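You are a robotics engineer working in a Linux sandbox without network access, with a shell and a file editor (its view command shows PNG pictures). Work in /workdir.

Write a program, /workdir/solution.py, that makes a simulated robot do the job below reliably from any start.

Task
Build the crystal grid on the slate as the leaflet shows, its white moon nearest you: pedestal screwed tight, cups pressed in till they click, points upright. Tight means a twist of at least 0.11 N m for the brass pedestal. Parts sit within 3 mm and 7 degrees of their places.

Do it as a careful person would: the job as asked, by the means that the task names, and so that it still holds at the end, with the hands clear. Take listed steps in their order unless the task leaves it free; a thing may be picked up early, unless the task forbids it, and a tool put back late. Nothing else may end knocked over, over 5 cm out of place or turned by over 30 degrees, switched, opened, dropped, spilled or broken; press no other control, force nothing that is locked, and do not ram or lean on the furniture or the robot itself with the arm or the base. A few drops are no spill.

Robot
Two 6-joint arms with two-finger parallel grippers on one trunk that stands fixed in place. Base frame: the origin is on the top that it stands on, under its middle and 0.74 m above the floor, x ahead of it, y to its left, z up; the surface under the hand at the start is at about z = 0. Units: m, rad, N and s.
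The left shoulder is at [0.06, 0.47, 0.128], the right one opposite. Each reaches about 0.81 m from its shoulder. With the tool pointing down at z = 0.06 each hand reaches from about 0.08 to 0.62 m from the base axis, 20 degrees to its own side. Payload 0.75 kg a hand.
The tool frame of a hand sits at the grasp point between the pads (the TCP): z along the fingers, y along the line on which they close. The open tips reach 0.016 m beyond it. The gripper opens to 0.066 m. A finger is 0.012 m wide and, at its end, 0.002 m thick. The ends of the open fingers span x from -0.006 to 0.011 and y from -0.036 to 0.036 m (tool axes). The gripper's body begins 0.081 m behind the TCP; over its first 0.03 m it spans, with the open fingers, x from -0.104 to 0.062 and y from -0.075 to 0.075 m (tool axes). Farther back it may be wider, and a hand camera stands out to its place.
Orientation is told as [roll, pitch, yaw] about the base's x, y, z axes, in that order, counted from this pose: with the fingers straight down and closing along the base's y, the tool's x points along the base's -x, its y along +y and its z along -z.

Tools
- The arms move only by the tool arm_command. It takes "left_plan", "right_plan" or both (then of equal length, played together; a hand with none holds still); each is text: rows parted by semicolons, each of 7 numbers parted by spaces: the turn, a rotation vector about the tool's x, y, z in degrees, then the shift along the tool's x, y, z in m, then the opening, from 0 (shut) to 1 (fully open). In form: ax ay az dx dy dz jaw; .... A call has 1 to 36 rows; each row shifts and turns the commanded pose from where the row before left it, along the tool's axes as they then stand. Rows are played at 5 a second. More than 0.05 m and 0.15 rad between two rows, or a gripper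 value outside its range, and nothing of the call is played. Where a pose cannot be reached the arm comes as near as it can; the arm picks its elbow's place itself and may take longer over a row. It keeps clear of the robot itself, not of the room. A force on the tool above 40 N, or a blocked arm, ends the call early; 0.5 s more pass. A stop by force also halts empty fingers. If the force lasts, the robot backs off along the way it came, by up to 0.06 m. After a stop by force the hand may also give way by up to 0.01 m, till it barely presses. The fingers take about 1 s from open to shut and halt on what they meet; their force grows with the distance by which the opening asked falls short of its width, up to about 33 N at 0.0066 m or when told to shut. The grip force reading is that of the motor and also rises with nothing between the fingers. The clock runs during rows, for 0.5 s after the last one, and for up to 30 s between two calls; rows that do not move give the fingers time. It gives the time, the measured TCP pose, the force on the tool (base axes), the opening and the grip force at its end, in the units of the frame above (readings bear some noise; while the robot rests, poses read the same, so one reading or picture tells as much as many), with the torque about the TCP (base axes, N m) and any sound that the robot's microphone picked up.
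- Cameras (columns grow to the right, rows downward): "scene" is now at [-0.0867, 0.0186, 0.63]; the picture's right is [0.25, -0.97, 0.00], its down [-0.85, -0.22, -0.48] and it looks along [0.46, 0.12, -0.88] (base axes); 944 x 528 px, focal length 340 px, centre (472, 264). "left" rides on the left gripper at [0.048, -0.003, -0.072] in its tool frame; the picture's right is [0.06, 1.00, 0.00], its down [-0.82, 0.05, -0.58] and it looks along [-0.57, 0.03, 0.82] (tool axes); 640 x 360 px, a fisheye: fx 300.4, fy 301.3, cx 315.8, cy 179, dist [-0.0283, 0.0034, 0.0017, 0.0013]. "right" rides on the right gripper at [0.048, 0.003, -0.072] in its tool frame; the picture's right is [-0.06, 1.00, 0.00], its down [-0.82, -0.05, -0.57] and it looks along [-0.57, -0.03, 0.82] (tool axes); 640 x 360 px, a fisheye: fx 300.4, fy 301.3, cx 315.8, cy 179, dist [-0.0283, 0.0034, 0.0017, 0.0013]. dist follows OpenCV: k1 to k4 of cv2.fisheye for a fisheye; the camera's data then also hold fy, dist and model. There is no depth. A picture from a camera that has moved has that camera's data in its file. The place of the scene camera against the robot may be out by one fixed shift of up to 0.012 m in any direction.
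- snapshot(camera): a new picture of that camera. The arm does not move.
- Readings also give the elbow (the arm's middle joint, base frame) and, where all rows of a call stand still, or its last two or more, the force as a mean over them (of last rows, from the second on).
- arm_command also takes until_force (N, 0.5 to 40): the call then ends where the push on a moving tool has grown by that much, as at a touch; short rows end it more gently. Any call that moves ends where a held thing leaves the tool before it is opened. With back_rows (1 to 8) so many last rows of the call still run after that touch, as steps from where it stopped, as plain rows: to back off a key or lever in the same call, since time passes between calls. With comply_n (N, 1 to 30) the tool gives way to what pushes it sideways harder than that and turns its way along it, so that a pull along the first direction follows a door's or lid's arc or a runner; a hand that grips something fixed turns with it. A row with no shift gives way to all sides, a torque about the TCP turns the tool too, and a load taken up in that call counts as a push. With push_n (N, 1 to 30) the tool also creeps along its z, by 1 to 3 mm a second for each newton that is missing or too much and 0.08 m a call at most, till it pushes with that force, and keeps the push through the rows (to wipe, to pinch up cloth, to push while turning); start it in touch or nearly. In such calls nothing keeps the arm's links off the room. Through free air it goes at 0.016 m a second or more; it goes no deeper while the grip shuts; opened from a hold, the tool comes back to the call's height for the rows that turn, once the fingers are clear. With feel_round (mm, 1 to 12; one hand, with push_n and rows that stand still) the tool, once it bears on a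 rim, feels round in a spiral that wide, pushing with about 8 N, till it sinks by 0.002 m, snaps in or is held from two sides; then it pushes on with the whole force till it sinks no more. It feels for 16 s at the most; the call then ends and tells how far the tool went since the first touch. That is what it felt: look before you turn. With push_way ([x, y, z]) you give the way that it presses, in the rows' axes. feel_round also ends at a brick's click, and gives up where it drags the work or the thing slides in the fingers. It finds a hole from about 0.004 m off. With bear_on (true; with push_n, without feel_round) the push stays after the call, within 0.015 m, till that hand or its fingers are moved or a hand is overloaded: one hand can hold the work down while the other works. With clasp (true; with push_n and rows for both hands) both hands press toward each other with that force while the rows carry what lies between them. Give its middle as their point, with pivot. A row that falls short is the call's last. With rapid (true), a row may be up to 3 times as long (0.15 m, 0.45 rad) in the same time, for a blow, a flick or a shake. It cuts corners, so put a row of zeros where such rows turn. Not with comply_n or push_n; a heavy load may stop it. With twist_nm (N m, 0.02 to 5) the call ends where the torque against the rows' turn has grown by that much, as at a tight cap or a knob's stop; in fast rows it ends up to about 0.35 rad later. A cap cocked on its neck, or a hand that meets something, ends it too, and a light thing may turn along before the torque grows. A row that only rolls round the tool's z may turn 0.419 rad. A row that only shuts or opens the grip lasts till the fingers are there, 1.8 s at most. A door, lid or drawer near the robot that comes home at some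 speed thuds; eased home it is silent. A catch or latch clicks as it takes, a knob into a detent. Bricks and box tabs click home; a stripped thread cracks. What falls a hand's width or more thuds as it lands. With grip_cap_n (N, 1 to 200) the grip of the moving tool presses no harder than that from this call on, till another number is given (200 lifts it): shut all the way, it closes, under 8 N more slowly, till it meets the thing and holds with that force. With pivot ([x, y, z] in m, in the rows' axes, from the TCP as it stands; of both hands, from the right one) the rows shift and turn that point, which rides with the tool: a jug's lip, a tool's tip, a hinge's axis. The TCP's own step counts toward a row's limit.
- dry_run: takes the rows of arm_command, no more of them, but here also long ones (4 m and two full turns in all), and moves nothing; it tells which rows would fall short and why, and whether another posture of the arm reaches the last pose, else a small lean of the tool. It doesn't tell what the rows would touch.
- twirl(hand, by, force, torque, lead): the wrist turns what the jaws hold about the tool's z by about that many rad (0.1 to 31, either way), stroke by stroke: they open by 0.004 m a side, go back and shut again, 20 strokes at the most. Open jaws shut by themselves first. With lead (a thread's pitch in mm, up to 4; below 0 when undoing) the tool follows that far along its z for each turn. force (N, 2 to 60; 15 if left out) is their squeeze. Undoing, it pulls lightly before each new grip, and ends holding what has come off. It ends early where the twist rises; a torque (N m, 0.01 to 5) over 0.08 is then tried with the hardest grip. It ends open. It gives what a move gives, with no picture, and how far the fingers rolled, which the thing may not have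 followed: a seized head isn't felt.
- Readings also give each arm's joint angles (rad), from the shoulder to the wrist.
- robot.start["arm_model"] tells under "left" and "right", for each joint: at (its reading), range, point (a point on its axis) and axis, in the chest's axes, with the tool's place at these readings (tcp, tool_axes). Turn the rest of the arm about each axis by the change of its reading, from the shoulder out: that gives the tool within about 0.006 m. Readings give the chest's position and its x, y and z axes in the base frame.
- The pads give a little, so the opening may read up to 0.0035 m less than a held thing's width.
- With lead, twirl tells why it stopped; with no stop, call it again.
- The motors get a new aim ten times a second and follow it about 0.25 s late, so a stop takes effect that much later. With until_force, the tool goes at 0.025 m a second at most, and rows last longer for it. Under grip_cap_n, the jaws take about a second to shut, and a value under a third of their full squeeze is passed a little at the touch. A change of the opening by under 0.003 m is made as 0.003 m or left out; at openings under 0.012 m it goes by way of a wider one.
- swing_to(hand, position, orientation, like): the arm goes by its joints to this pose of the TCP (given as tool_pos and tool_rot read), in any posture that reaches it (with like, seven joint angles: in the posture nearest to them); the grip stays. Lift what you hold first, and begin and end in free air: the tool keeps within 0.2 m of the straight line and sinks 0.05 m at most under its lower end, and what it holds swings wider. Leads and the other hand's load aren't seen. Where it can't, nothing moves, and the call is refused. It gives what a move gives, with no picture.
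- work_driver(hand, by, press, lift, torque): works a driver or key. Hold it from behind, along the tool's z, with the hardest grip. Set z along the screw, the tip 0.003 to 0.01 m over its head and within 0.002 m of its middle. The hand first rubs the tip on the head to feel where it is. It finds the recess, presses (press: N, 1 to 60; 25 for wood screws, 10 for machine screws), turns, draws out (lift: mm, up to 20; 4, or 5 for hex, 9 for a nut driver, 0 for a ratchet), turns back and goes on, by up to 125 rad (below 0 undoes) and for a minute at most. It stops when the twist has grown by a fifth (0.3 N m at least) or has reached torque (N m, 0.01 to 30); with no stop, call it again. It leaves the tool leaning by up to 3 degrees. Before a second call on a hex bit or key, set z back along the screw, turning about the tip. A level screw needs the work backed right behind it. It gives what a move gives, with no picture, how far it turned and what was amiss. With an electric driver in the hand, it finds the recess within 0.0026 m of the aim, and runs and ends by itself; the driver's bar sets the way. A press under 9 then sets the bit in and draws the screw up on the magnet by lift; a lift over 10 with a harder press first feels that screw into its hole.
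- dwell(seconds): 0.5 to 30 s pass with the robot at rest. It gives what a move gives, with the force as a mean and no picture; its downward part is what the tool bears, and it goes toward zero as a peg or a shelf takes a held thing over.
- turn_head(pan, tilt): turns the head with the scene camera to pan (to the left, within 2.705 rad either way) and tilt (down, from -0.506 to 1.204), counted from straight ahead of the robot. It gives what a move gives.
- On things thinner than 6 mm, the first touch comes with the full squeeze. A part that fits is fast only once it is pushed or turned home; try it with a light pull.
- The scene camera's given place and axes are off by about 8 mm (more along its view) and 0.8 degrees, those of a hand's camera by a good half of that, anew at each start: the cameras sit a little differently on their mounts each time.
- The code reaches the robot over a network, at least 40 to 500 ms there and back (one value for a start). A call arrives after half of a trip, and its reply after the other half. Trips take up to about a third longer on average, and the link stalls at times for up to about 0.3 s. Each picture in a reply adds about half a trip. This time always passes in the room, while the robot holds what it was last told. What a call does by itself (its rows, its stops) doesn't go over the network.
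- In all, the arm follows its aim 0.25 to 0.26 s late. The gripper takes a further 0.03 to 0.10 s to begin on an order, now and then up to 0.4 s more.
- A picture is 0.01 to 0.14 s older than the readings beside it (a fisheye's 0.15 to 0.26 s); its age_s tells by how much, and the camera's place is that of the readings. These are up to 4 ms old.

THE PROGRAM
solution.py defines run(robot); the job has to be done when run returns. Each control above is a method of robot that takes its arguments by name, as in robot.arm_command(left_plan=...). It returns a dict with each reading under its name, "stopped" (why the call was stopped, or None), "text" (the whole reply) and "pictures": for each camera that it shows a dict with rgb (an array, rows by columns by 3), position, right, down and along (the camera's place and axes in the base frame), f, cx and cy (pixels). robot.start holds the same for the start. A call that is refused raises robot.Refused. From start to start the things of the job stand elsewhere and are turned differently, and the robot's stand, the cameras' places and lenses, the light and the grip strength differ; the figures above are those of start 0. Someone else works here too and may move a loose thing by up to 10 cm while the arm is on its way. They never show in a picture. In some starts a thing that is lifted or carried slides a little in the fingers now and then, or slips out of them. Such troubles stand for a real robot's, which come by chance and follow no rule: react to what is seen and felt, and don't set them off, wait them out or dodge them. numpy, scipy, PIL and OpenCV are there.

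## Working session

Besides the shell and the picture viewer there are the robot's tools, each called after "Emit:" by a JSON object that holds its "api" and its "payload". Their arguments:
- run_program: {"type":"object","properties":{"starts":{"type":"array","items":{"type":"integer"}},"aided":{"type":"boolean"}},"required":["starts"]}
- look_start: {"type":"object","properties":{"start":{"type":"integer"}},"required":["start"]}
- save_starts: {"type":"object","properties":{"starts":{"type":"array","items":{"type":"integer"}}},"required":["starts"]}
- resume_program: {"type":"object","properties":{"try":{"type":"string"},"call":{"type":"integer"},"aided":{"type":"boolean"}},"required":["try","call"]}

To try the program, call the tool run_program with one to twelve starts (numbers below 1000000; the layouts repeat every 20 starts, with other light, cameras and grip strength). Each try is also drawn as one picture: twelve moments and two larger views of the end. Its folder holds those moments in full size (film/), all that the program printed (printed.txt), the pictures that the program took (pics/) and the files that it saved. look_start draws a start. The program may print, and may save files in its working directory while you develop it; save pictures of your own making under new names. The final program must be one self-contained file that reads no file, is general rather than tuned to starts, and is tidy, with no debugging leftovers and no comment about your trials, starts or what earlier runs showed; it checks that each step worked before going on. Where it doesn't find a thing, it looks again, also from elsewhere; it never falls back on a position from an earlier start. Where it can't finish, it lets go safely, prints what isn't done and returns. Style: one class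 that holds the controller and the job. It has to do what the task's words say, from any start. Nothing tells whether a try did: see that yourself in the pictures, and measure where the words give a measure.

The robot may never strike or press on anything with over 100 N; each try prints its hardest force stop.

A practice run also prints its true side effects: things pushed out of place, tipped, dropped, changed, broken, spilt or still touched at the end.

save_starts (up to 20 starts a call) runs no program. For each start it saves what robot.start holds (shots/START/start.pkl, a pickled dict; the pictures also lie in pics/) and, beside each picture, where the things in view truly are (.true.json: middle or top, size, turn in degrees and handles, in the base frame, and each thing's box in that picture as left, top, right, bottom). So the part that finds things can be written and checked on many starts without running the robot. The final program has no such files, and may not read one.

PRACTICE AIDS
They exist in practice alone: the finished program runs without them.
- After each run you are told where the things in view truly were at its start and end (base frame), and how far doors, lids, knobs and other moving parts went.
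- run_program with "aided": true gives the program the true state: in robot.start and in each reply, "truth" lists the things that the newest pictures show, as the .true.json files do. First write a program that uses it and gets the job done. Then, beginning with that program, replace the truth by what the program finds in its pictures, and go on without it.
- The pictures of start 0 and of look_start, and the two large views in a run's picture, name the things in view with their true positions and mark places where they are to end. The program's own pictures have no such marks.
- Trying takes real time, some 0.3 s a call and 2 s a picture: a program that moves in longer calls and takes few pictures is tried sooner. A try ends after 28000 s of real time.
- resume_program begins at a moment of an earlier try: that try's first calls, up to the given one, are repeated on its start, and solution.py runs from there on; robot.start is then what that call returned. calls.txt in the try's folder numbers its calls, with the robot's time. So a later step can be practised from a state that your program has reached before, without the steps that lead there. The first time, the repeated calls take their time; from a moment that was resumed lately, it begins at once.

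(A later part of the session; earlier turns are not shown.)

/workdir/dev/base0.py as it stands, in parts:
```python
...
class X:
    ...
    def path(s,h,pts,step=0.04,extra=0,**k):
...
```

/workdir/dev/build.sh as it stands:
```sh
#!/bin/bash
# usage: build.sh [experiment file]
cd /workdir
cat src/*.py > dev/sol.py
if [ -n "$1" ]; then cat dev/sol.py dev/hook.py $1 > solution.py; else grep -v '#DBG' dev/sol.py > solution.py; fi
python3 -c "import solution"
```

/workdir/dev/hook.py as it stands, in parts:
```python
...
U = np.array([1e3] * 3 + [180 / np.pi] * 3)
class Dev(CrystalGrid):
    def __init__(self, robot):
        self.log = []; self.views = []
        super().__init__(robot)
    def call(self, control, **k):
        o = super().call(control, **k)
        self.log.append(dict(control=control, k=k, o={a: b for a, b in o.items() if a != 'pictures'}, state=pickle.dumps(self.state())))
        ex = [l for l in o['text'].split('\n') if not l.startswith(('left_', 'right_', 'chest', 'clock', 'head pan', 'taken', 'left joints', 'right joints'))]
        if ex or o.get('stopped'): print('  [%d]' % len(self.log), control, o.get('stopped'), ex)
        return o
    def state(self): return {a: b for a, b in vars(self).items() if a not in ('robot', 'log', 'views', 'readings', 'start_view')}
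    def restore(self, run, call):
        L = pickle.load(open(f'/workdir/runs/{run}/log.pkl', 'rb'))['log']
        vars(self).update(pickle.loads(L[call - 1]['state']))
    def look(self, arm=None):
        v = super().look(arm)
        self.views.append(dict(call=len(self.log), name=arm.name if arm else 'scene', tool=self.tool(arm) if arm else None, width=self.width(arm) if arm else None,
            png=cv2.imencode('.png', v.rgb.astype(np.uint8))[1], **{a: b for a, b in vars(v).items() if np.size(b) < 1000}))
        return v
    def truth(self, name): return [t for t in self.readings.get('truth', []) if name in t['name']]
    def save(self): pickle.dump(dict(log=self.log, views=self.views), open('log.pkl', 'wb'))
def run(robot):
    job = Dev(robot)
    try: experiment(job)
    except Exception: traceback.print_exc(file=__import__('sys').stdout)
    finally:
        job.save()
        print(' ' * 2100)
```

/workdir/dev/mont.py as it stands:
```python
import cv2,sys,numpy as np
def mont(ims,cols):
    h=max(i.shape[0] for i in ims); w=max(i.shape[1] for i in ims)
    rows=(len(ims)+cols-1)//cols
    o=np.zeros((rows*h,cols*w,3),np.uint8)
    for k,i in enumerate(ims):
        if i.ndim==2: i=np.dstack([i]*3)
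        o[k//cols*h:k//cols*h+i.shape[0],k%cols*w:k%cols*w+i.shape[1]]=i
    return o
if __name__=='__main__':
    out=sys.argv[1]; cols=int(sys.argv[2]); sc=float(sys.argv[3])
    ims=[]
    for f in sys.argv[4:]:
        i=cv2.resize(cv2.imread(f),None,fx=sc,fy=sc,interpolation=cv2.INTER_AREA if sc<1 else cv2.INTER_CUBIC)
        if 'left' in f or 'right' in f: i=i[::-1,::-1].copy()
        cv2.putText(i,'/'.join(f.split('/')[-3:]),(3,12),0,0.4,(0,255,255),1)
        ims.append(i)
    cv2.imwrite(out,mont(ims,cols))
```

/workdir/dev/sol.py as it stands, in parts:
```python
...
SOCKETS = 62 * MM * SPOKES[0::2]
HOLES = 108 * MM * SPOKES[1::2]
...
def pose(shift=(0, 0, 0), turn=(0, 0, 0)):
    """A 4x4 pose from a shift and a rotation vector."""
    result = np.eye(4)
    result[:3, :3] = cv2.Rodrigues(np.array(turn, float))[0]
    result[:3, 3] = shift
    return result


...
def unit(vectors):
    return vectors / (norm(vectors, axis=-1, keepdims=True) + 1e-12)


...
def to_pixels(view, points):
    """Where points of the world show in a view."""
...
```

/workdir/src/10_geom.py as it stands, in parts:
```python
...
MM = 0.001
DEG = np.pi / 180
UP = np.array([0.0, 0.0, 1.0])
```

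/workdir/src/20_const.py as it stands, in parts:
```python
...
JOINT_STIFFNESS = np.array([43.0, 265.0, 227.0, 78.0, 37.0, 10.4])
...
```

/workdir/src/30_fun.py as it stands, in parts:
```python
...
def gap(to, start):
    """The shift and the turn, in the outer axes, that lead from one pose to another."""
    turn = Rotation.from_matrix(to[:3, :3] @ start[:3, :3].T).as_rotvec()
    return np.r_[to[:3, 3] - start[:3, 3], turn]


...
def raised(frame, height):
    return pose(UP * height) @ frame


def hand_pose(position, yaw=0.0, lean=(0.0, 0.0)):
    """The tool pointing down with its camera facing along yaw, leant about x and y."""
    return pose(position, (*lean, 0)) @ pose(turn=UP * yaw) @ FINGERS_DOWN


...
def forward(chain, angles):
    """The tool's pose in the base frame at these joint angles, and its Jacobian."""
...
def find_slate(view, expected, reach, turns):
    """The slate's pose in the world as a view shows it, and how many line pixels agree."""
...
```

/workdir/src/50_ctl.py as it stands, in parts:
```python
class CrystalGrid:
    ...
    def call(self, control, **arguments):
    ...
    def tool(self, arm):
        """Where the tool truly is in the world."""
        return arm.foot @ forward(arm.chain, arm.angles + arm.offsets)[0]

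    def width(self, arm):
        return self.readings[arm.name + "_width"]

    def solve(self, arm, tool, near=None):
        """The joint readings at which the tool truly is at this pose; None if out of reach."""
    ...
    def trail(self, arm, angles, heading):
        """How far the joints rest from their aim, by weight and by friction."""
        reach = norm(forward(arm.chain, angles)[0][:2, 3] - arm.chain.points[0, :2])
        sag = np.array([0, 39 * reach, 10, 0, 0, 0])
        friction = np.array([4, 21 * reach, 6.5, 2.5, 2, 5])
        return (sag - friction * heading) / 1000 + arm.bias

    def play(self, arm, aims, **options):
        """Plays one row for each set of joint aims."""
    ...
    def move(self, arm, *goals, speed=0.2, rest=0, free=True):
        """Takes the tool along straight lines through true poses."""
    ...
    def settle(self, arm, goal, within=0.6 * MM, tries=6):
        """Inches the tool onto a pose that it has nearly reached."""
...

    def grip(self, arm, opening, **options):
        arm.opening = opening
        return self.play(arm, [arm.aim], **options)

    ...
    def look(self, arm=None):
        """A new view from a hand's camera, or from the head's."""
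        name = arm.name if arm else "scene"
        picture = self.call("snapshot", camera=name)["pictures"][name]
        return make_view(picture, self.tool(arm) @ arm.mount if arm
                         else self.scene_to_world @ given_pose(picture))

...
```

```bash
cd /workdir && cat > dev/t.py <<'E'
import sys,pickle; sys.path.insert(0,'/workdir/dev')
from sol import *
import sol
from mont import mont
np.set_printoptions(precision=2,suppress=True,linewidth=200)
U=np.array([1e3]*3+[180/np.pi]*3)
def load(run):
    D=pickle.load(open(f'/workdir/runs/{run}/log.pkl','rb')); V=[]
    for d in D['views']: V.append(View(**d))
    return D['log'],V
class View(SimpleNamespace):
    def __getattr__(s,k):
        if k=='rgb': s.rgb=cv2.imdecode(s.png,1).astype(np.float32); return s.rgb
        raise AttributeError(k)
def zoom(v,p,half,n=400,pts=(),gain=1.4,text=''):
    a=unit(np.array(p)-v.pose[:3,3]); r=unit(np.cross(a,v.pose[:3,1]*(1 if v.bend is not None else -1))); d=np.cross(a,r); g=np.linspace(-half,half,n)
    P=p+g[None,:,None]*r+g[:,None,None]*d; uv=to_pixels(v,P).astype(np.float32)
    im=np.clip(cv2.remap(v.rgb,uv[...,0],uv[...,1],cv2.INTER_CUBIC)*gain,0,255).astype(np.uint8)[...,::-1].copy()
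    for Q,c in pts:
        w=np.array(Q).reshape(-1,3)-v.pose[:3,3]; w=w/(w@a)[:,None]*norm(p-v.pose[:3,3])
        for x,y in zip(w@r,w@d): cv2.circle(im,(int((x/half+1)/2*(n-1)*16),int((y/half+1)/2*(n-1)*16)),14,c,-1,cv2.LINE_AA,4)
    cv2.putText(im,text,(2,11),0,0.38,(0,255,255),1)
    return im
def show(ims,cols): cv2.imwrite('/workdir/dev/m1.jpg',mont(ims,cols))
E
python3 - <<'E'
import sys; sys.path.insert(0,'dev')
from t import *
L,V=load('005_start1'); V=V[18:]
W = lambda x, y, z: np.array([x - 0.218, y, z - 0.025])
C=[(W(.323,.23,.037),.035),(W(.238,.195,.028),.022),(W(.248,.34,.042),.033),(W(.183,.34,.042),.033),(HOLES[1],.012),(SOCKETS[1],.018),(np.zeros(3),.012)]
ims=[zoom(v,*C[i//4],270) for i,v in enumerate(V)]
show([ims[4*(k%7)+k//7] for k in range(28)],7)
E
```

```text
(no output)
```

View /workdir/dev/m1.jpg

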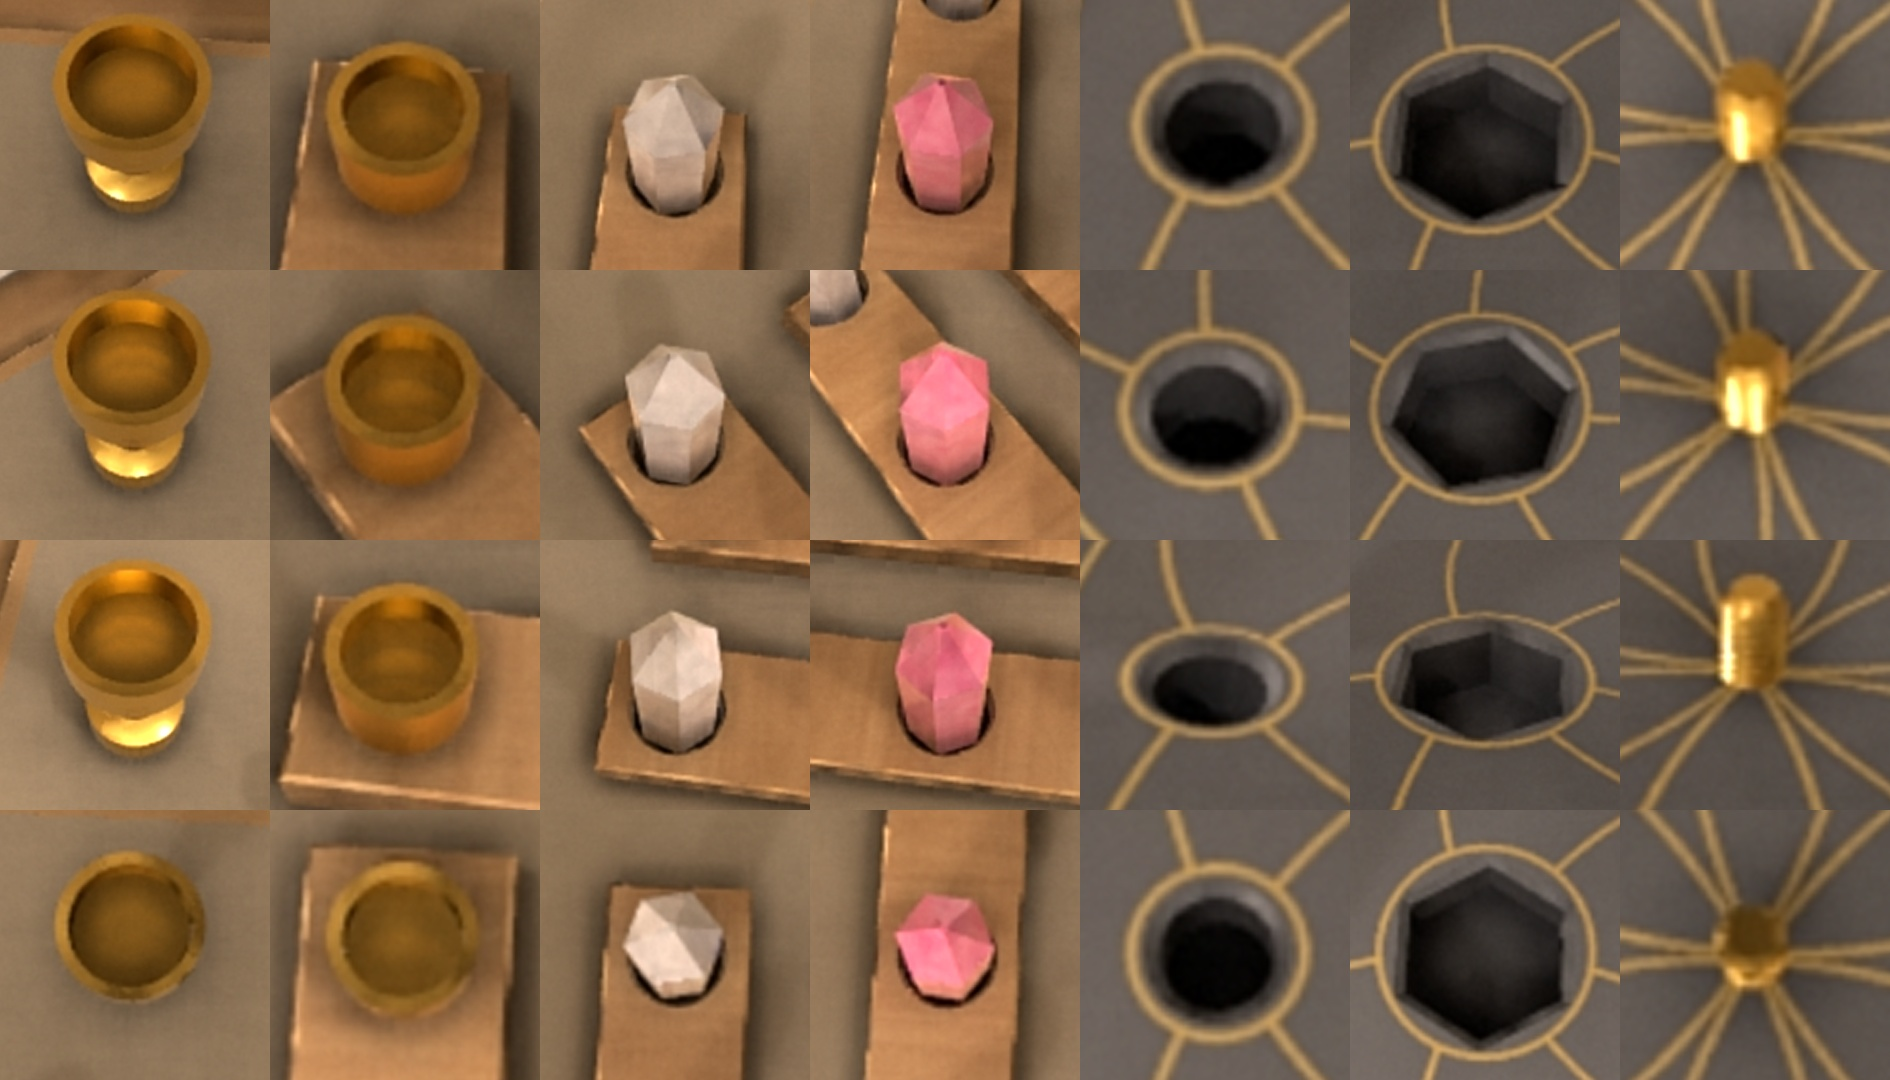

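```bash
cd /workdir && python3 - <<'E'
p='src/50_ctl.py'; s=open(p).read()
s=s.replace('''    def grip(self''','''    def press(self, arm, goal, forces):
        """Aims beyond a pose so that the soft joints push there with these forces, one a row."""
        angles = self.solve(arm, goal)
        jacobian = arm.foot[:3, :3] @ forward(arm.chain, angles + arm.offsets)[1][:3]
        rest = angles - self.trail(arm, angles, arm.heading)
        return self.play(arm, [rest + jacobian.T @ force / JOINT_STIFFNESS for force in forces])

    def grip(self''')
open(p,'w').write(s)
E
cat > dev/e2.py <<'E'
def experiment(j):
    j.restore('005_start1', 39)
    L, R = j.arms['left'], j.arms['right']
    W = lambda x, y, z: np.array([x - 0.218, y + 0.0005, z - 0.025])
    def say(t, g): print(len(j.log), t, gap(j.tool(L), g) * U, 'F', j.readings['left_force'], j.readings['left_ft_torque'], 'w %.1f' % (j.width(L) * 1e3), j.readings['left_grasp_force'])
    def seen(g):
        v = j.look(L); s, n = find_slate(v, j.slate, 0, 0); print('    seen', gap(inv(s) @ j.tool(L), g) * U, n)
    def pick(g, w):
        L.opening = w; j.move(L, raised(g, 0.08)); j.move(L, g, speed=0.08); j.settle(L, g); j.look(L)
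        j.grip(L, 0); say('gripped', g); j.look(L); held = inv(j.tool(L)) @ g
        j.move(L, raised(g, 0.02), speed=0.05); j.move(L, raised(g, 0.08)); j.look(L); say('lifted', g)
        held[1, 3] = 0
        return held
    j.move(L, hand_pose(W(0.27, 0.15, 0.14), 0.7)); j.move(L, hand_pose(W(0.29, 0.19, 0.075), 0.85, (0.55, -0.5))); j.look(L); j.move(L, hand_pose(W(0.27, 0.15, 0.14), 0.0))
    j.move(R, hand_pose((0, -0.17, 0.1), 1.57)); j.move(R, hand_pose((0, -0.16, 0.04), 1.57, (0.6, 0)))
    held = pick(hand_pose(W(0.323, 0.23, 0.060)), 0.055)
    g = hand_pose((0, 0, 0.051)) @ inv(held)
    j.move(L, raised(g, 0.065)); j.move(L, raised(g, 0.014), speed=0.08); j.settle(L, raised(g, 0.014)); say('over', g); seen(g); j.look(R)
    for z in (10, 8, 6, 4, 2, 0):
        j.move(L, raised(g, z * MM), speed=0.02, free=False); say(z, g)
    seen(g); j.look(R)
    for k in range(4):
        o = j.call('twirl', hand='left', by=12, force=8, torque=0.16, lead=1.0); say('twirl', g); seen(g); j.look(R); print(j.truth('pedestal'))
        if 'twist' in o['text']: break
E
dev/build.sh dev/e2.py
```

```text
(no output)
```

Emit:
{"api": "resume_program", "payload": {"try": "005_start1", "call": 39, "aided": true}}

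```text
start 1: the program crashed; ended at 68 s after 0 calls; force stops 0; side effects: none; picture: runs/006_start1/film.png
truly, at the start (base frame, m): amethyst ball middle [0.323, -0.23, 0.036], turned 90.0 degrees; red stone ball middle [0.176, -0.265, 0.03], turned 90.0 degrees; milky quartz point middle [0.118, 0.34, 0.039], turned 98.0 degrees; orange stone ball middle [0.176, 0.265, 0.03], turned 90.0 degrees; pink calcite point middle [0.183, 0.34, 0.039], turned 115.0 degrees; yellow stone ball middle [0.108, -0.265, 0.03], turned 90.0 degrees; milky quartz point middle [0.248, 0.34, 0.039], turned 132.0 degrees; green stone ball middle [0.108, 0.265, 0.03], turned 90.0 degrees; pink calcite point middle [0.118, -0.34, 0.039], turned 149.0 degrees; teal stone ball middle [0.244, -0.265, 0.03], turned 90.0 degrees; milky quartz point middle [0.183, -0.34, 0.039], turned 166.0 degrees; blue stone ball middle [0.244, 0.265, 0.03], turned 90.0 degrees; pink calcite point middle [0.248, -0.34, 0.039], turned -177.0 degrees; brass pedestal middle [0.323, 0.23, 0.037], turned 90.0 degrees; brass cup middle [0.118, 0.195, 0.025], turned 90.0 degrees; brass cup middle [0.178, 0.195, 0.025], turned 90.0 degrees
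truly, at the end (base frame, m): amethyst ball middle [0.323, -0.23, 0.036], turned 90.0 degrees; red stone ball middle [0.176, -0.265, 0.03], turned 90.0 degrees; milky quartz point middle [0.118, 0.34, 0.039], turned 98.0 degrees; orange stone ball middle [0.176, 0.265, 0.03], turned 90.0 degrees; pink calcite point middle [0.183, 0.34, 0.039], turned 115.0 degrees; yellow stone ball middle [0.108, -0.265, 0.03], turned 90.0 degrees; milky quartz point middle [0.248, 0.34, 0.039], turned 132.0 degrees; green stone ball middle [0.108, 0.265, 0.03], turned 90.0 degrees; pink calcite point middle [0.118, -0.34, 0.039], turned 149.0 degrees; teal stone ball middle [0.244, -0.265, 0.03], turned 90.0 degrees; milky quartz point middle [0.183, -0.34, 0.039], turned 166.0 degrees; blue stone ball middle [0.244, 0.265, 0.03], turned 90.0 degrees; pink calcite point middle [0.248, -0.34, 0.039], turned -177.0 degrees; brass pedestal middle [0.323, 0.23, 0.037], turned 90.0 degrees; brass cup middle [0.118, 0.195, 0.025], turned 90.0 degrees; brass cup middle [0.178, 0.195, 0.025], turned 90.0 degrees
Traceback (most recent call last):
  File "solution.py", line 478, in run
    job = Dev(robot)
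  File "solution.py", line 459, in __init__
    super().__init__(robot)
    ~~~~~~~~~~~~~~~~^^^^^^^
  File "solution.py", line 270, in __init__
    self.arms = {name: self.describe_arm(name) for name in SIDE}
                       ~~~~~~~~~~~~~~~~~^^^^^^
  File "solution.py", line 286, in describe_arm
    mount = inv(self.read_tool(name)) @ given_pose(start["pictures"][name])
                                                   ~~~~~~~~~~~~~~~~~^^^^^^
KeyError: 'left'
```

```bash
cd /workdir && ls runs; cut -c1-420 runs/006*/printed.txt
```

```text
002_start0
003_start0
003_start1
003_start2
004_start3
005_start1
006_start1
Traceback (most recent call last):
  File "solution.py", line 478, in run
    job = Dev(robot)
  File "solution.py", line 459, in __init__
    super().__init__(robot)
    ~~~~~~~~~~~~~~~~^^^^^^^
  File "solution.py", line 270, in __init__
    self.arms = {name: self.describe_arm(name) for name in SIDE}
                       ~~~~~~~~~~~~~~~~~^^^^^^
  File "solution.py", line 286, in describe_arm
    mount = inv(self.read_tool(name)) @ given_pose(start["pictures"][name])
                                                   ~~~~~~~~~~~~~~~~~^^^^^^
KeyError: 'left'
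```

```bash
cd /workdir && python3 - <<'E'
p='dev/hook.py'; s=open(p).read()
s=s.replace('''        super().__init__(robot)
''','''        if RESUME is None: return super().__init__(robot)
        self.log = pickle.load(open(f'/workdir/runs/{RESUME[0]}/log.pkl', 'rb'))['log'][:RESUME[1]]
        super().__init__(SimpleNamespace(start=pickle.load(open('/workdir/shots/0/start.pkl', 'rb'))))
        self.robot = robot
        for e in self.log: self.readings.update(e['o'])
        self.readings.update(robot.start)
        old = pickle.loads(self.log[-1]['state'])
        for n, a in self.arms.items(): old['arms'][n] = SimpleNamespace(**{**vars(a), **vars(old['arms'][n])})
        vars(self).update(old)
''').replace("class Dev","RESUME = None\nclass Dev")
a=s.index('    def restore'); b=s.index('    def look'); s=s[:a]+s[b:]
s=s.replace("print(' ' * 2100)","print('.\\n' * 30)")
open(p,'w').write(s)
p='dev/e2.py'; s=open(p).read()
s="RESUME=('005_start1', 39)\n"+s.replace("    j.restore('005_start1', 39)\n","")
open(p,'w').write(s)
E
dev/build.sh dev/e2.py
```

```text
(no output)
```

Emit:
{"api": "resume_program", "payload": {"try": "005_start1", "call": 39, "aided": true}}

```text
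start 1: the program ran to its end; ended at 276 s after 41 calls; force stops 0; side effects: none; picture: runs/007_start1/film.png
truly, at the start (base frame, m): amethyst ball middle [0.323, -0.23, 0.036], turned 90.0 degrees; red stone ball middle [0.176, -0.265, 0.03], turned 90.0 degrees; milky quartz point middle [0.118, 0.34, 0.039], turned 98.0 degrees; orange stone ball middle [0.176, 0.265, 0.03], turned 90.0 degrees; pink calcite point middle [0.183, 0.34, 0.039], turned 115.0 degrees; yellow stone ball middle [0.108, -0.265, 0.03], turned 90.0 degrees; milky quartz point middle [0.248, 0.34, 0.039], turned 132.0 degrees; green stone ball middle [0.108, 0.265, 0.03], turned 90.0 degrees; pink calcite point middle [0.118, -0.34, 0.039], turned 149.0 degrees; teal stone ball middle [0.244, -0.265, 0.03], turned 90.0 degrees; milky quartz point middle [0.183, -0.34, 0.039], turned 166.0 degrees; blue stone ball middle [0.244, 0.265, 0.03], turned 90.0 degrees; pink calcite point middle [0.248, -0.34, 0.039], turned -177.0 degrees; brass pedestal middle [0.323, 0.23, 0.037], turned 90.0 degrees; brass cup middle [0.118, 0.195, 0.025], turned 90.0 degrees; brass cup middle [0.178, 0.195, 0.025], turned 90.0 degrees
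truly, at the end (base frame, m): amethyst ball middle [0.323, -0.23, 0.036], turned 90.0 degrees; red stone ball middle [0.176, -0.265, 0.03], turned 90.0 degrees; milky quartz point middle [0.118, 0.34, 0.039], turned 98.0 degrees; orange stone ball middle [0.176, 0.265, 0.03], turned 90.0 degrees; pink calcite point middle [0.183, 0.34, 0.039], turned 115.0 degrees; yellow stone ball middle [0.108, -0.265, 0.03], turned 90.0 degrees; milky quartz point middle [0.248, 0.34, 0.039], turned 132.0 degrees; green stone ball middle [0.108, 0.265, 0.03], turned 90.0 degrees; pink calcite point middle [0.118, -0.34, 0.039], turned 149.0 degrees; milky quartz point middle [0.183, -0.34, 0.039], turned 166.0 degrees; blue stone ball middle [0.244, 0.265, 0.03], turned 90.0 degrees; pink calcite point middle [0.248, -0.34, 0.039], turned -177.0 degrees; brass pedestal middle [0.218, 0.0, 0.053], turned 105.0 degrees; brass cup middle [0.118, 0.195, 0.025], turned 90.0 degrees; brass cup middle [0.178, 0.195, 0.025], turned 90.0 degrees; brass cup middle [0.238, 0.195, 0.025], turned 90.0 degrees
51 gripped [-1.1  0.6 -2.8  0.6  0.2  0.3] F [-1.4, -0.3, -0.1] [0.0, -0.06, 0.03] w 31.3 20.9
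55 lifted [-0.7  0.6 78.4  0.3  0.4 -0.2] F [0.1, 0.5, -4.1] [-0.05, 0.02, -0.04] w 31.3 21.3
61 over [ 0.2  0.1 13.1  0.1  0.2 -0.1] F [3.8, -8.1, -2.1] [-0.03, -0.02, 0.0] w 31.3 21.6
    seen [ 0.1 -0.1 12.9  0.2  0.2 -0.3] 2767
64 10 [ 0.2 -0.6 11.1 -0.1 -0.1 -0.2] F [4.4, -8.6, -1.6] [0.05, 0.08, -0.05] w 31.3 21.0
65 8 [ 0.4 -0.4  9.7 -0.2 -0.1 -0.2] F [0.4, -0.1, -0.4] [-0.05, 0.01, -0.04] w 31.3 21.0
66 6 [-1.1 -1.3  9.1 -0.4 -0.2 -0.1] F [-0.2, 0.5, 0.3] [0.06, 0.06, -0.06] w 31.3 20.8
67 4 [-1.2 -1.5  8.4 -0.4 -0.2 -0.1] F [0.2, -1.6, 6.1] [0.14, 0.02, 0.07] w 31.3 20.8
68 2 [-1.1 -1.5  8.4 -0.4 -0.2 -0.1] F [-0.5, -2.2, 7.2] [0.23, 0.06, 0.07] w 31.3 21.7
69 0 [-1.  -1.7  8.3 -0.5 -0.2 -0.1] F [0.5, -1.3, 9.8] [0.33, 0.06, 0.06] w 31.3 21.0
    seen [-1.2 -1.7  8.5 -0.4 -0.2 -0.2] 2702
  [72] twirl None ['fingers rolled: 7.016', 'strokes: 7']
72 twirl [  1.2  -0.1  -1.7  -0.1  -0.7 115.2] F [2.0, -4.1, 0.2] [0.02, 0.05, 0.05] w 47.2 0.1
    seen [  1.    0.   -1.7   0.   -0.8 115.1] 3125
[{'name': 'brass pedestal', 'centre': [0.218, 0.0, 0.055], 'size': [0.034, 0.034, 0.055], 'yaw': 21.0, 'tilt': 0, 'foot_top_z': [0.027, 0.082]}]
  [75] twirl None ['fingers rolled: 6.999', 'strokes: 8']
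75 twirl [  1.4  -0.1  -2.1   0.5  -1.  136.6] F [1.0, -1.7, 1.4] [0.05, 0.03, 0.07] w 46.4 0.0
    seen [  1.1  -0.   -2.1   0.6  -1.1 136.6] 3005
[{'name': 'brass pedestal', 'centre': [0.218, 0.0, 0.053], 'size': [0.034, 0.034, 0.055], 'yaw': -58.0, 'tilt': 0, 'foot_top_z': [0.026, 0.081]}]
  [78] twirl the twist at the wrist rose to the torque asked for ['fingers rolled: 2.758', 'strokes: 4', 'stopped: the twist at the wrist rose to the torque asked for']
78 twirl [  1.9  -0.7  -4.9  -0.2  -1.3 151.6] F [0.3, -2.1, 0.5] [0.04, -0.02, -0.04] w 46.1 0.0
    seen [  1.8  -0.7  -4.5  -0.2  -1.3 151.6] 2895
[{'name': 'brass pedestal', 'centre': [0.218, 0.0, 0.053], 'size': [0.034, 0.034, 0.055], 'yaw': 105.0, 'tilt': 0, 'foot_top_z': [0.025, 0.08]}]
.
.
.
.
.
.
.
.
.
.
.
.
.
.
.
.
.
.
.
.
.
.
.
.
.
.
.
.
.
.
```

```bash
cd /workdir && cut -c1-420 runs/007*/printed.txt | grep -v '^\.$'; tail -3 runs/007*/calls.txt
```

```text
51 gripped [-1.1  0.6 -2.8  0.6  0.2  0.3] F [-1.4, -0.3, -0.1] [0.0, -0.06, 0.03] w 31.3 20.9
55 lifted [-0.7  0.6 78.4  0.3  0.4 -0.2] F [0.1, 0.5, -4.1] [-0.05, 0.02, -0.04] w 31.3 21.3
61 over [ 0.2  0.1 13.1  0.1  0.2 -0.1] F [3.8, -8.1, -2.1] [-0.03, -0.02, 0.0] w 31.3 21.6
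    seen [ 0.1 -0.1 12.9  0.2  0.2 -0.3] 2767
64 10 [ 0.2 -0.6 11.1 -0.1 -0.1 -0.2] F [4.4, -8.6, -1.6] [0.05, 0.08, -0.05] w 31.3 21.0
65 8 [ 0.4 -0.4  9.7 -0.2 -0.1 -0.2] F [0.4, -0.1, -0.4] [-0.05, 0.01, -0.04] w 31.3 21.0
66 6 [-1.1 -1.3  9.1 -0.4 -0.2 -0.1] F [-0.2, 0.5, 0.3] [0.06, 0.06, -0.06] w 31.3 20.8
67 4 [-1.2 -1.5  8.4 -0.4 -0.2 -0.1] F [0.2, -1.6, 6.1] [0.14, 0.02, 0.07] w 31.3 20.8
68 2 [-1.1 -1.5  8.4 -0.4 -0.2 -0.1] F [-0.5, -2.2, 7.2] [0.23, 0.06, 0.07] w 31.3 21.7
69 0 [-1.  -1.7  8.3 -0.5 -0.2 -0.1] F [0.5, -1.3, 9.8] [0.33, 0.06, 0.06] w 31.3 21.0
    seen [-1.2 -1.7  8.5 -0.4 -0.2 -0.2] 2702
  [72] twirl None ['fingers rolled: 7.016', 'strokes: 7']
72 twirl [  1.2  -0.1  -1.7  -0.1  -0.7 115.2] F [2.0, -4.1, 0.2] [0.02, 0.05, 0.05] w 47.2 0.1
    seen [  1.    0.   -1.7   0.   -0.8 115.1] 3125
[{'name': 'brass pedestal', 'centre': [0.218, 0.0, 0.055], 'size': [0.034, 0.034, 0.055], 'yaw': 21.0, 'tilt': 0, 'foot_top_z': [0.027, 0.082]}]
  [75] twirl None ['fingers rolled: 6.999', 'strokes: 8']
75 twirl [  1.4  -0.1  -2.1   0.5  -1.  136.6] F [1.0, -1.7, 1.4] [0.05, 0.03, 0.07] w 46.4 0.0
    seen [  1.1  -0.   -2.1   0.6  -1.1 136.6] 3005
[{'name': 'brass pedestal', 'centre': [0.218, 0.0, 0.053], 'size': [0.034, 0.034, 0.055], 'yaw': -58.0, 'tilt': 0, 'foot_top_z': [0.026, 0.081]}]
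  [78] twirl the twist at the wrist rose to the torque asked for ['fingers rolled: 2.758', 'strokes: 4', 'stopped: the twist at the wrist rose to the torque asked for']
78 twirl [  1.9  -0.7  -4.9  -0.2  -1.3 151.6] F [0.3, -2.1, 0.5] [0.04, -0.02, -0.04] w 46.1 0.0
    seen [  1.8  -0.7  -4.5  -0.2  -1.3 151.6] 2895
[{'name': 'brass pedestal', 'centre': [0.218, 0.0, 0.053], 'size': [0.034, 0.034, 0.055], 'yaw': 105.0, 'tilt': 0, 'foot_top_z': [0.025, 0.08]}]

78 275.6 s twirl
79 275.7 s snapshot
80 275.9 s snapshot
```

```bash
cd /workdir && sed -i "/print('.\\\\n' \* 30)/d" dev/hook.py && cat >> dev/t.py <<'E'
def side(v,p,hw,z0,z1,k=8,gain=1.4):
    a=unit((np.array(p)-v.pose[:3,3])*[1,1,0]); r=np.cross(a,UP)
    P=np.array(p)+np.arange(-hw,hw,1/k)[None,:,None]*MM*r+np.arange(z1,z0,-1/k)[:,None,None]*MM*UP; uv=to_pixels(v,P).astype(np.float32)
    im=np.clip(cv2.remap(v.rgb,uv[...,0],uv[...,1],cv2.INTER_CUBIC)*gain,0,255).astype(np.uint8)[...,::-1].copy()
    im[::3,::5*k]=(0,255,0); im[::5*k,::3]=(0,255,0); im[z1*k,:]=255; im[:,hw*k]=255
    return im
E
python3 - <<'E'
import sys; sys.path.insert(0,'dev')
from t import *
L,V=load('007_start1')
print([(i,v.call,v.name) for i,v in enumerate(V)])
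a=mont([side(V[0],(.105,.2305,-.016),25,-10,65),side(V[-1],(0,0,0),25,-10,65),side(V[7],(0,0,0),25,-10,65),side(V[5],(0,0,0),25,-10,65)],4)
b=mont([v.rgb[::-1,::-1,::-1].astype(np.uint8)[:,50:583] for v in (V[2],V[4],V[-2])],3)
show([a,b],1)
E
```

```text
[(0, 42, 'left'), (1, 50, 'left'), (2, 52, 'left'), (3, 55, 'left'), (4, 62, 'left'), (5, 63, 'right'), (6, 70, 'left'), (7, 71, 'right'), (8, 73, 'left'), (9, 74, 'right'), (10, 76, 'left'), (11, 77, 'right'), (12, 79, 'left'), (13, 80, 'right')]
```

View /workdir/dev/m1.jpg

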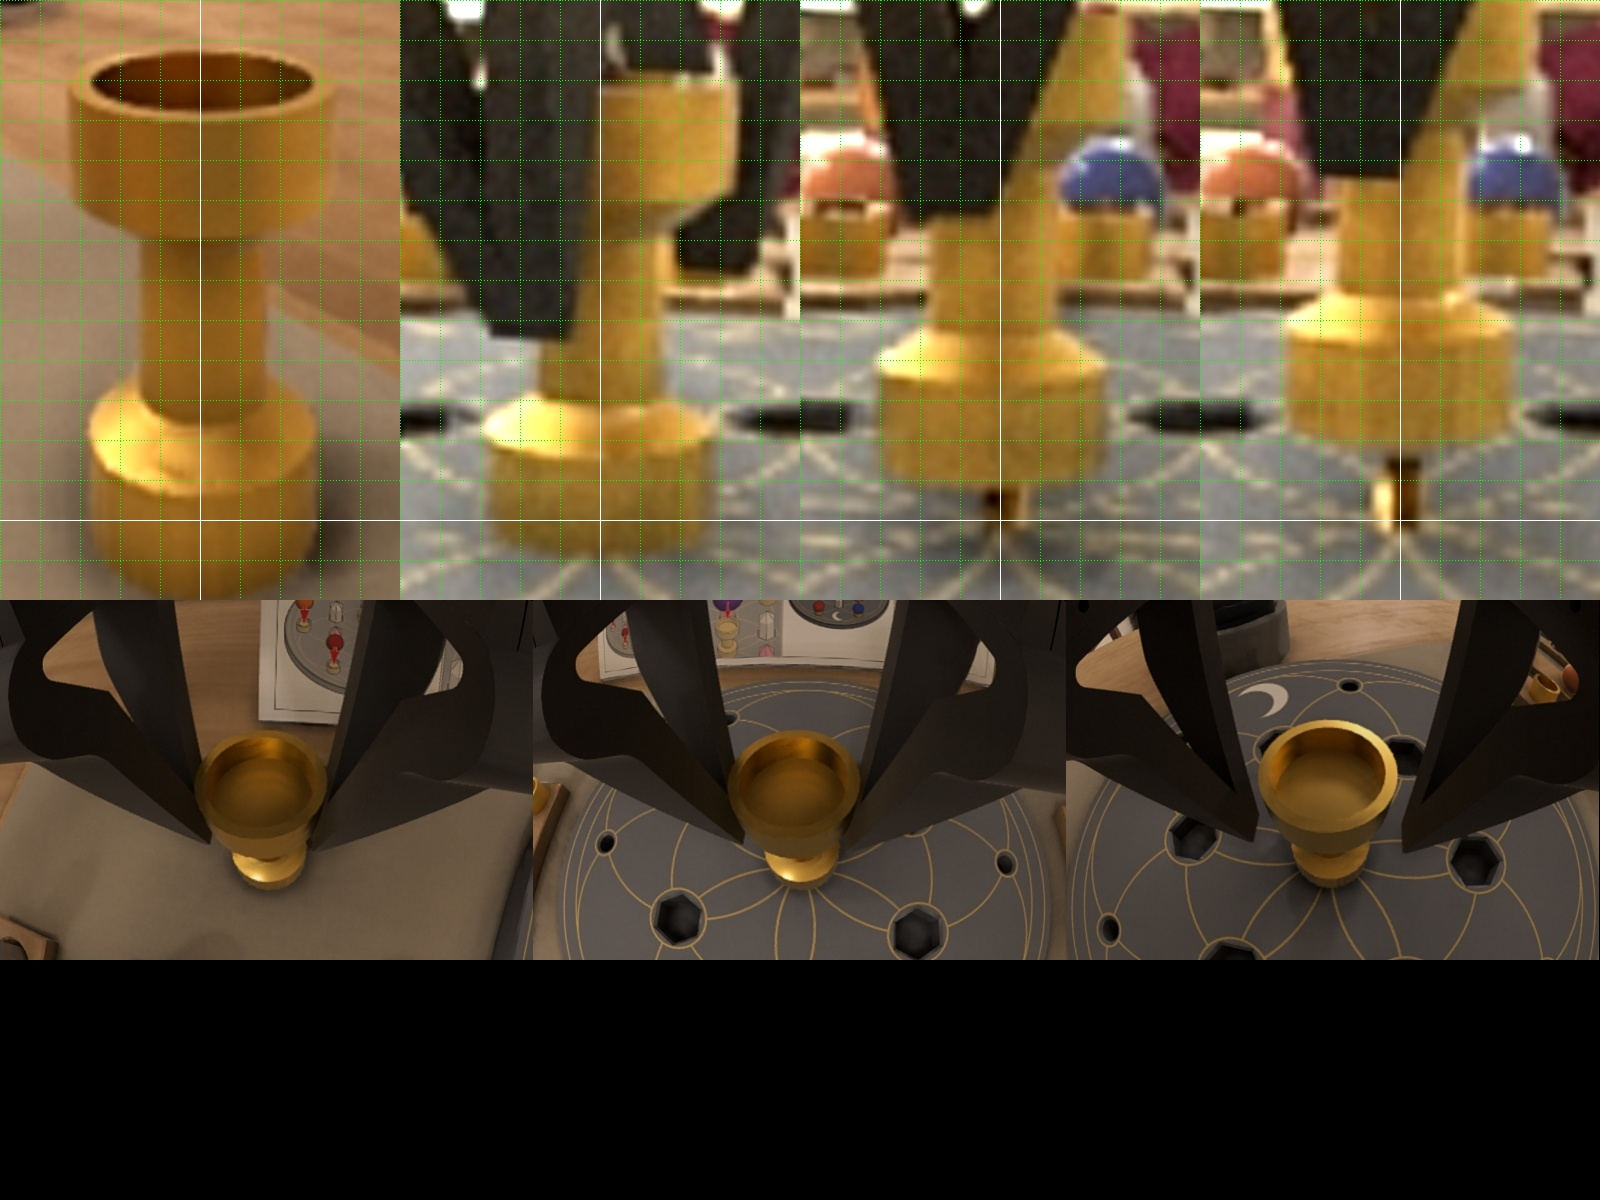

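```bash
cd /workdir && cat > dev/e3.py <<'E'
RESUME=('007_start1', 63)
def experiment(j):
    L, R = j.arms['left'], j.arms['right']
    W = lambda x, y, z: np.array([x - 0.218, y + 0.0005, z - 0.025])
    def say(t, g): print(len(j.log), t, gap(j.tool(L), g) * U, 'F', j.readings['left_force'], j.readings['left_ft_torque'][2], 'e6 %.0f' % ((L.aim - L.angles)[5] * 1e3), 'w %.1f' % (j.width(L) * 1e3), j.readings['left_grasp_force'])
    def seen(g):
        v = j.look(L); s, n = find_slate(v, j.slate, 0, 0); print('    seen', gap(inv(s) @ j.tool(L), g) * U, n)
    def pick(g, w):
        L.opening = w; j.move(L, raised(g, 0.09)); j.move(L, g, speed=0.08); j.settle(L, g); j.look(L)
        j.grip(L, 0); say('gripped', g); j.look(L); held = inv(j.tool(L)) @ g
        j.move(L, raised(g, 0.02), speed=0.05); j.move(L, raised(g, 0.09)); j.look(L); say('lifted', g)
        held[1, 3] = 0
        return held
    def over(g, h):
        j.move(L, raised(g, 0.08)); j.move(L, raised(g, h), speed=0.08); j.settle(L, raised(g, h)); say('over', g); seen(g); j.look(R)
    wig = lambda f, a: [np.array([a * np.cos(k * 1.57), a * np.sin(k * 1.57), -f]) for k in range(8)] + [-f * UP]
    g = hand_pose((-0.0011, 0, 0.051 - 0.0028))
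    j.move(L, raised(g, 9.5 * MM), speed=0.02); j.settle(L, raised(g, 9.5 * MM)); say(9.5, g)
    j.move(L, raised(g, 4 * MM), speed=0.02, free=False); say(4, g)
    j.press(L, raised(g, 4 * MM), [-2 * UP, -4 * UP]); say('p4', g)
    j.press(L, raised(g, 4 * MM), wig(4, 1)); say('wig', g); j.look(R)
    def at(q6):
        q = j.solve(L, g); return g @ pose(turn=-UP * (q6 - q[5]))
    def spin(q6, step):
        n = int(abs(q6 - L.aim[5]) / step) + 1
        return j.play(L, [np.r_[L.aim[:5], L.aim[5] + (q6 - L.aim[5]) * (i + 1) / n] for i in range(n)])
    j.press(L, raised(g, 4 * MM), [0 * UP]); tight = False
    for k in range(5):
        j.grip(L, 0.046); spin(2.5, 0.4); say('back', g); j.grip(L, 0, grip_cap_n=6); say('shut', g)
        for q in (1.5, 0.5, -0.5, -1.5, -2.5):
            spin(q, 0.26); say('turn', g)
            if abs((L.aim - L.angles)[5]) > 0.015: tight = True; break
        j.look(R); print(j.truth('pedestal'))
        if tight: break
    spin(L.angles[5], 0.1); j.grip(L, 0, grip_cap_n=200); say('hard', g)
    for k in range(12):
        spin(L.angles[5] - 0.03, 0.1); say('tighten', g)
    spin(L.angles[5], 0.1); j.grip(L, 0.05); j.look(R); print(j.truth('pedestal')); spin(1.2, 0.4)
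    j.move(L, raised(g, 0.06))
    held = pick(hand_pose(W(0.178, 0.195, 0.042)) @ pose((-0.002, 0, 0)), 0.04)
    g = hand_pose(HOLES[1] + UP * 0.019) @ pose((-0.002, 0, 0)) @ inv(held)
    over(g, 0.013)
    j.move(L, raised(g, 4 * MM), speed=0.02, free=False); say(4, g)
    for f in (3, 6, 9, 12, 15, 18, 21):
        o = j.press(L, raised(g, 1 * MM), [-f * UP]); say('p%d' % f, g)
        if 'click' in o['text']: break
    seen(g); j.look(R); j.press(L, g, [-3 * UP, 0 * UP]); j.grip(L, 0.04); say('open', g); j.move(L, raised(g, 0.09)); j.look(L); print(j.truth('cup'))
    held = pick(hand_pose(W(0.248, 0.34, 0.052), -18 * DEG) @ pose((-0.002, 0, 0)), 0.04)
    g = hand_pose(SOCKETS[1] + UP * 0.041) @ pose((-0.002, 0, 0)) @ inv(held)
    over(g, 0.003)
    for z in (-4, -10, -16):
        j.move(L, raised(g, z * MM), speed=0.02, free=False); say(z, g)
    j.look(R); j.grip(L, 0.036); say('open', g); j.move(L, raised(g, 0.07)); j.look(L); print(j.truth('quartz'))
    held = pick(hand_pose(W(0.176, 0.265, 0.036)) @ pose((-0.002, 0, 0)), 0.048)
    g = hand_pose(HOLES[1] + UP * 0.031) @ pose((-0.002, 0, 0)) @ inv(held)
    over(g, 0.006)
    for z in (1, -2, -5):
        j.move(L, raised(g, z * MM), speed=0.02, free=False); say(z, g)
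    j.grip(L, 0.045); say('open', g); j.move(L, raised(g, 0.07)); j.look(L); print(j.truth('orange'))
E
dev/build.sh dev/e3.py
```

```text
(no output)
```

Emit:
{"api": "resume_program", "payload": {"try": "007_start1", "call": 63, "aided": true}}

```text
start 1: the program ran to its end; ended at 209 s after 116 calls; force stops 0; side effects: none; picture: runs/008_start1/film.png
truly, at the start (base frame, m): amethyst ball middle [0.323, -0.23, 0.036], turned 90.0 degrees; red stone ball middle [0.176, -0.265, 0.03], turned 90.0 degrees; milky quartz point middle [0.118, 0.34, 0.039], turned 98.0 degrees; orange stone ball middle [0.176, 0.265, 0.03], turned 90.0 degrees; pink calcite point middle [0.183, 0.34, 0.039], turned 115.0 degrees; yellow stone ball middle [0.108, -0.265, 0.03], turned 90.0 degrees; milky quartz point middle [0.248, 0.34, 0.039], turned 132.0 degrees; green stone ball middle [0.108, 0.265, 0.03], turned 90.0 degrees; pink calcite point middle [0.118, -0.34, 0.039], turned 149.0 degrees; teal stone ball middle [0.244, -0.265, 0.03], turned 90.0 degrees; milky quartz point middle [0.183, -0.34, 0.039], turned 166.0 degrees; blue stone ball middle [0.244, 0.265, 0.03], turned 90.0 degrees; pink calcite point middle [0.248, -0.34, 0.039], turned -177.0 degrees; brass pedestal middle [0.323, 0.23, 0.037], turned 90.0 degrees; brass cup middle [0.118, 0.195, 0.025], turned 90.0 degrees; brass cup middle [0.178, 0.195, 0.025], turned 90.0 degrees
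truly, at the end (base frame, m): amethyst ball middle [0.323, -0.23, 0.036], turned 90.0 degrees; red stone ball middle [0.176, -0.265, 0.03], turned 90.0 degrees; milky quartz point middle [0.118, 0.34, 0.039], turned 98.0 degrees; orange stone ball middle [0.218, 0.108, 0.052], turned 88.0 degrees; pink calcite point middle [0.183, 0.34, 0.039], turned 115.0 degrees; yellow stone ball middle [0.108, -0.265, 0.03], turned 90.0 degrees; milky quartz point middle [0.249, 0.054, 0.042], turned 150.0 degrees; green stone ball middle [0.108, 0.265, 0.03], turned 90.0 degrees; pink calcite point middle [0.118, -0.34, 0.039], turned 149.0 degrees; milky quartz point middle [0.183, -0.34, 0.039], turned 166.0 degrees; blue stone ball middle [0.244, 0.265, 0.03], turned 90.0 degrees; pink calcite point middle [0.248, -0.34, 0.039], turned -177.0 degrees; brass pedestal middle [0.25, 0.001, 0.04], turned 105.0 degrees; brass cup middle [0.118, 0.195, 0.025], turned 90.0 degrees; brass cup middle [0.218, 0.108, 0.028], turned 90.0 degrees; brass cup middle [0.238, 0.195, 0.025], turned 90.0 degrees
-0.8 -0.8  2.6 -0.   0.1  0.1] F [-0.2, 1.2, -4.1] -0.04 e6 -3 w 19.1 21.0
    seen [-0.9 -0.   1.7  0.1  0.3  0.1] 2427
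155 -4 [ 0.1 -1.3 -1.2 -0.4 -0.3 -0.3] F [-0.2, -1.8, 3.8] 0.05 e6 -5 w 19.1 21.2
156 -10 [ 0.2 -1.1 -1.7 -0.4 -0.2 -0.3] F [-1.0, 1.3, 14.8] 0.0 e6 7 w 19.1 20.6
157 -16 [ 0.1 -0.6 -2.  -0.7 -0.5 -0.2] F [-1.8, 5.2, 19.1] -0.07 e6 4 w 19.1 20.9
159 open [  0.4  -0.4 -13.8  -0.3  -0.2   0. ] F [1.3, -0.6, 2.3] -0.05 e6 3 w 36.0 0.0
[{'name': 'milky quartz point', 'centre': [0.118, 0.34, 0.039], 'size': [0.02, 0.023, 0.056], 'yaw': 98.0, 'tilt': 0, 'foot_top_z': [0.011, 0.067]}, {'name': 'milky quartz point', 'centre': [0.249, 0.054, 0.042], 'size': [0.02, 0.023, 0.056], 'yaw': 150.0, 'tilt': 0, 'foot_top_z': [0.014, 0.07]}, {'name': 'milky quartz point', 'centre': [0.183, -0.34, 0.039], 'size': [0.02, 0.023, 0.056], 'yaw': 166.0, 'tilt': 0, 'foot_top_z': [0.011, 0.067]}]
166 gripped [ 0.6 -0.5  0.8  0.2  0.  -0.2] F [-2.3, 2.7, 0.6] 0.05 e6 -10 w 28.4 20.9
170 lifted [ 0.6  0.9 89.5  0.3  0.2  0.4] F [-0.9, 0.3, -3.2] 0.05 e6 -6 w 28.4 21.1
172 over [ 0.4 -0.2  6.5 -0.4 -0.2  0. ] F [0.6, -0.3, 1.9] 0.0 e6 -4 w 28.4 21.7
    seen [ 0.3 -0.4  8.2 -0.4 -0.3  0.1] 1933
175 1 [ 0.8 -1.   2.8 -0.4 -0.2  0. ] F [-0.4, 2.6, 8.2] -0.08 e6 -4 w 28.4 21.0
176 -2 [ 0.7 -1.1  2.7 -0.5 -0.2  0. ] F [-1.6, 3.3, 12.8] 0.02 e6 -3 w 28.4 20.9
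177 -5 [ 0.8 -1.1  2.6 -0.5 -0.3  0. ] F [-2.3, 6.0, 17.1] -0.04 e6 -4 w 28.4 20.6
178 open [ 0.8 -1.   2.8 -0.4 -0.2  0. ] F [-1.2, 0.7, 0.4] 0.02 e6 -4 w 45.4 0.0
Traceback (most recent call last):
  File "solution.py", line 485, in run
    try: experiment(job)
         ~~~~~~~~~~^^^^^
  File "solution.py", line 547, in experiment
    j.grip(L, 0.045); say('open', g); j.move(L, raised(g, 0.07)); j.look(L); print(j.truth('orange'))
                                      ~~~~~~^^^^^^^^^^^^^^^^^^^^
  File "solution.py", line 360, in move
    reply = self.play(arm, aims + aims[-1:] * rest)
  File "solution.py", line 341, in play
    reply = self.call("arm_command", **{arm.name + "_plan": plan}, **options)
  File "solution.py", line 470, in call
    o = super().call(control, **k)
  File "solution.py", line 298, in call
    reply = getattr(self.robot, control)(**arguments)
Refused: row 1 steps farther than a row can; nothing moved
```

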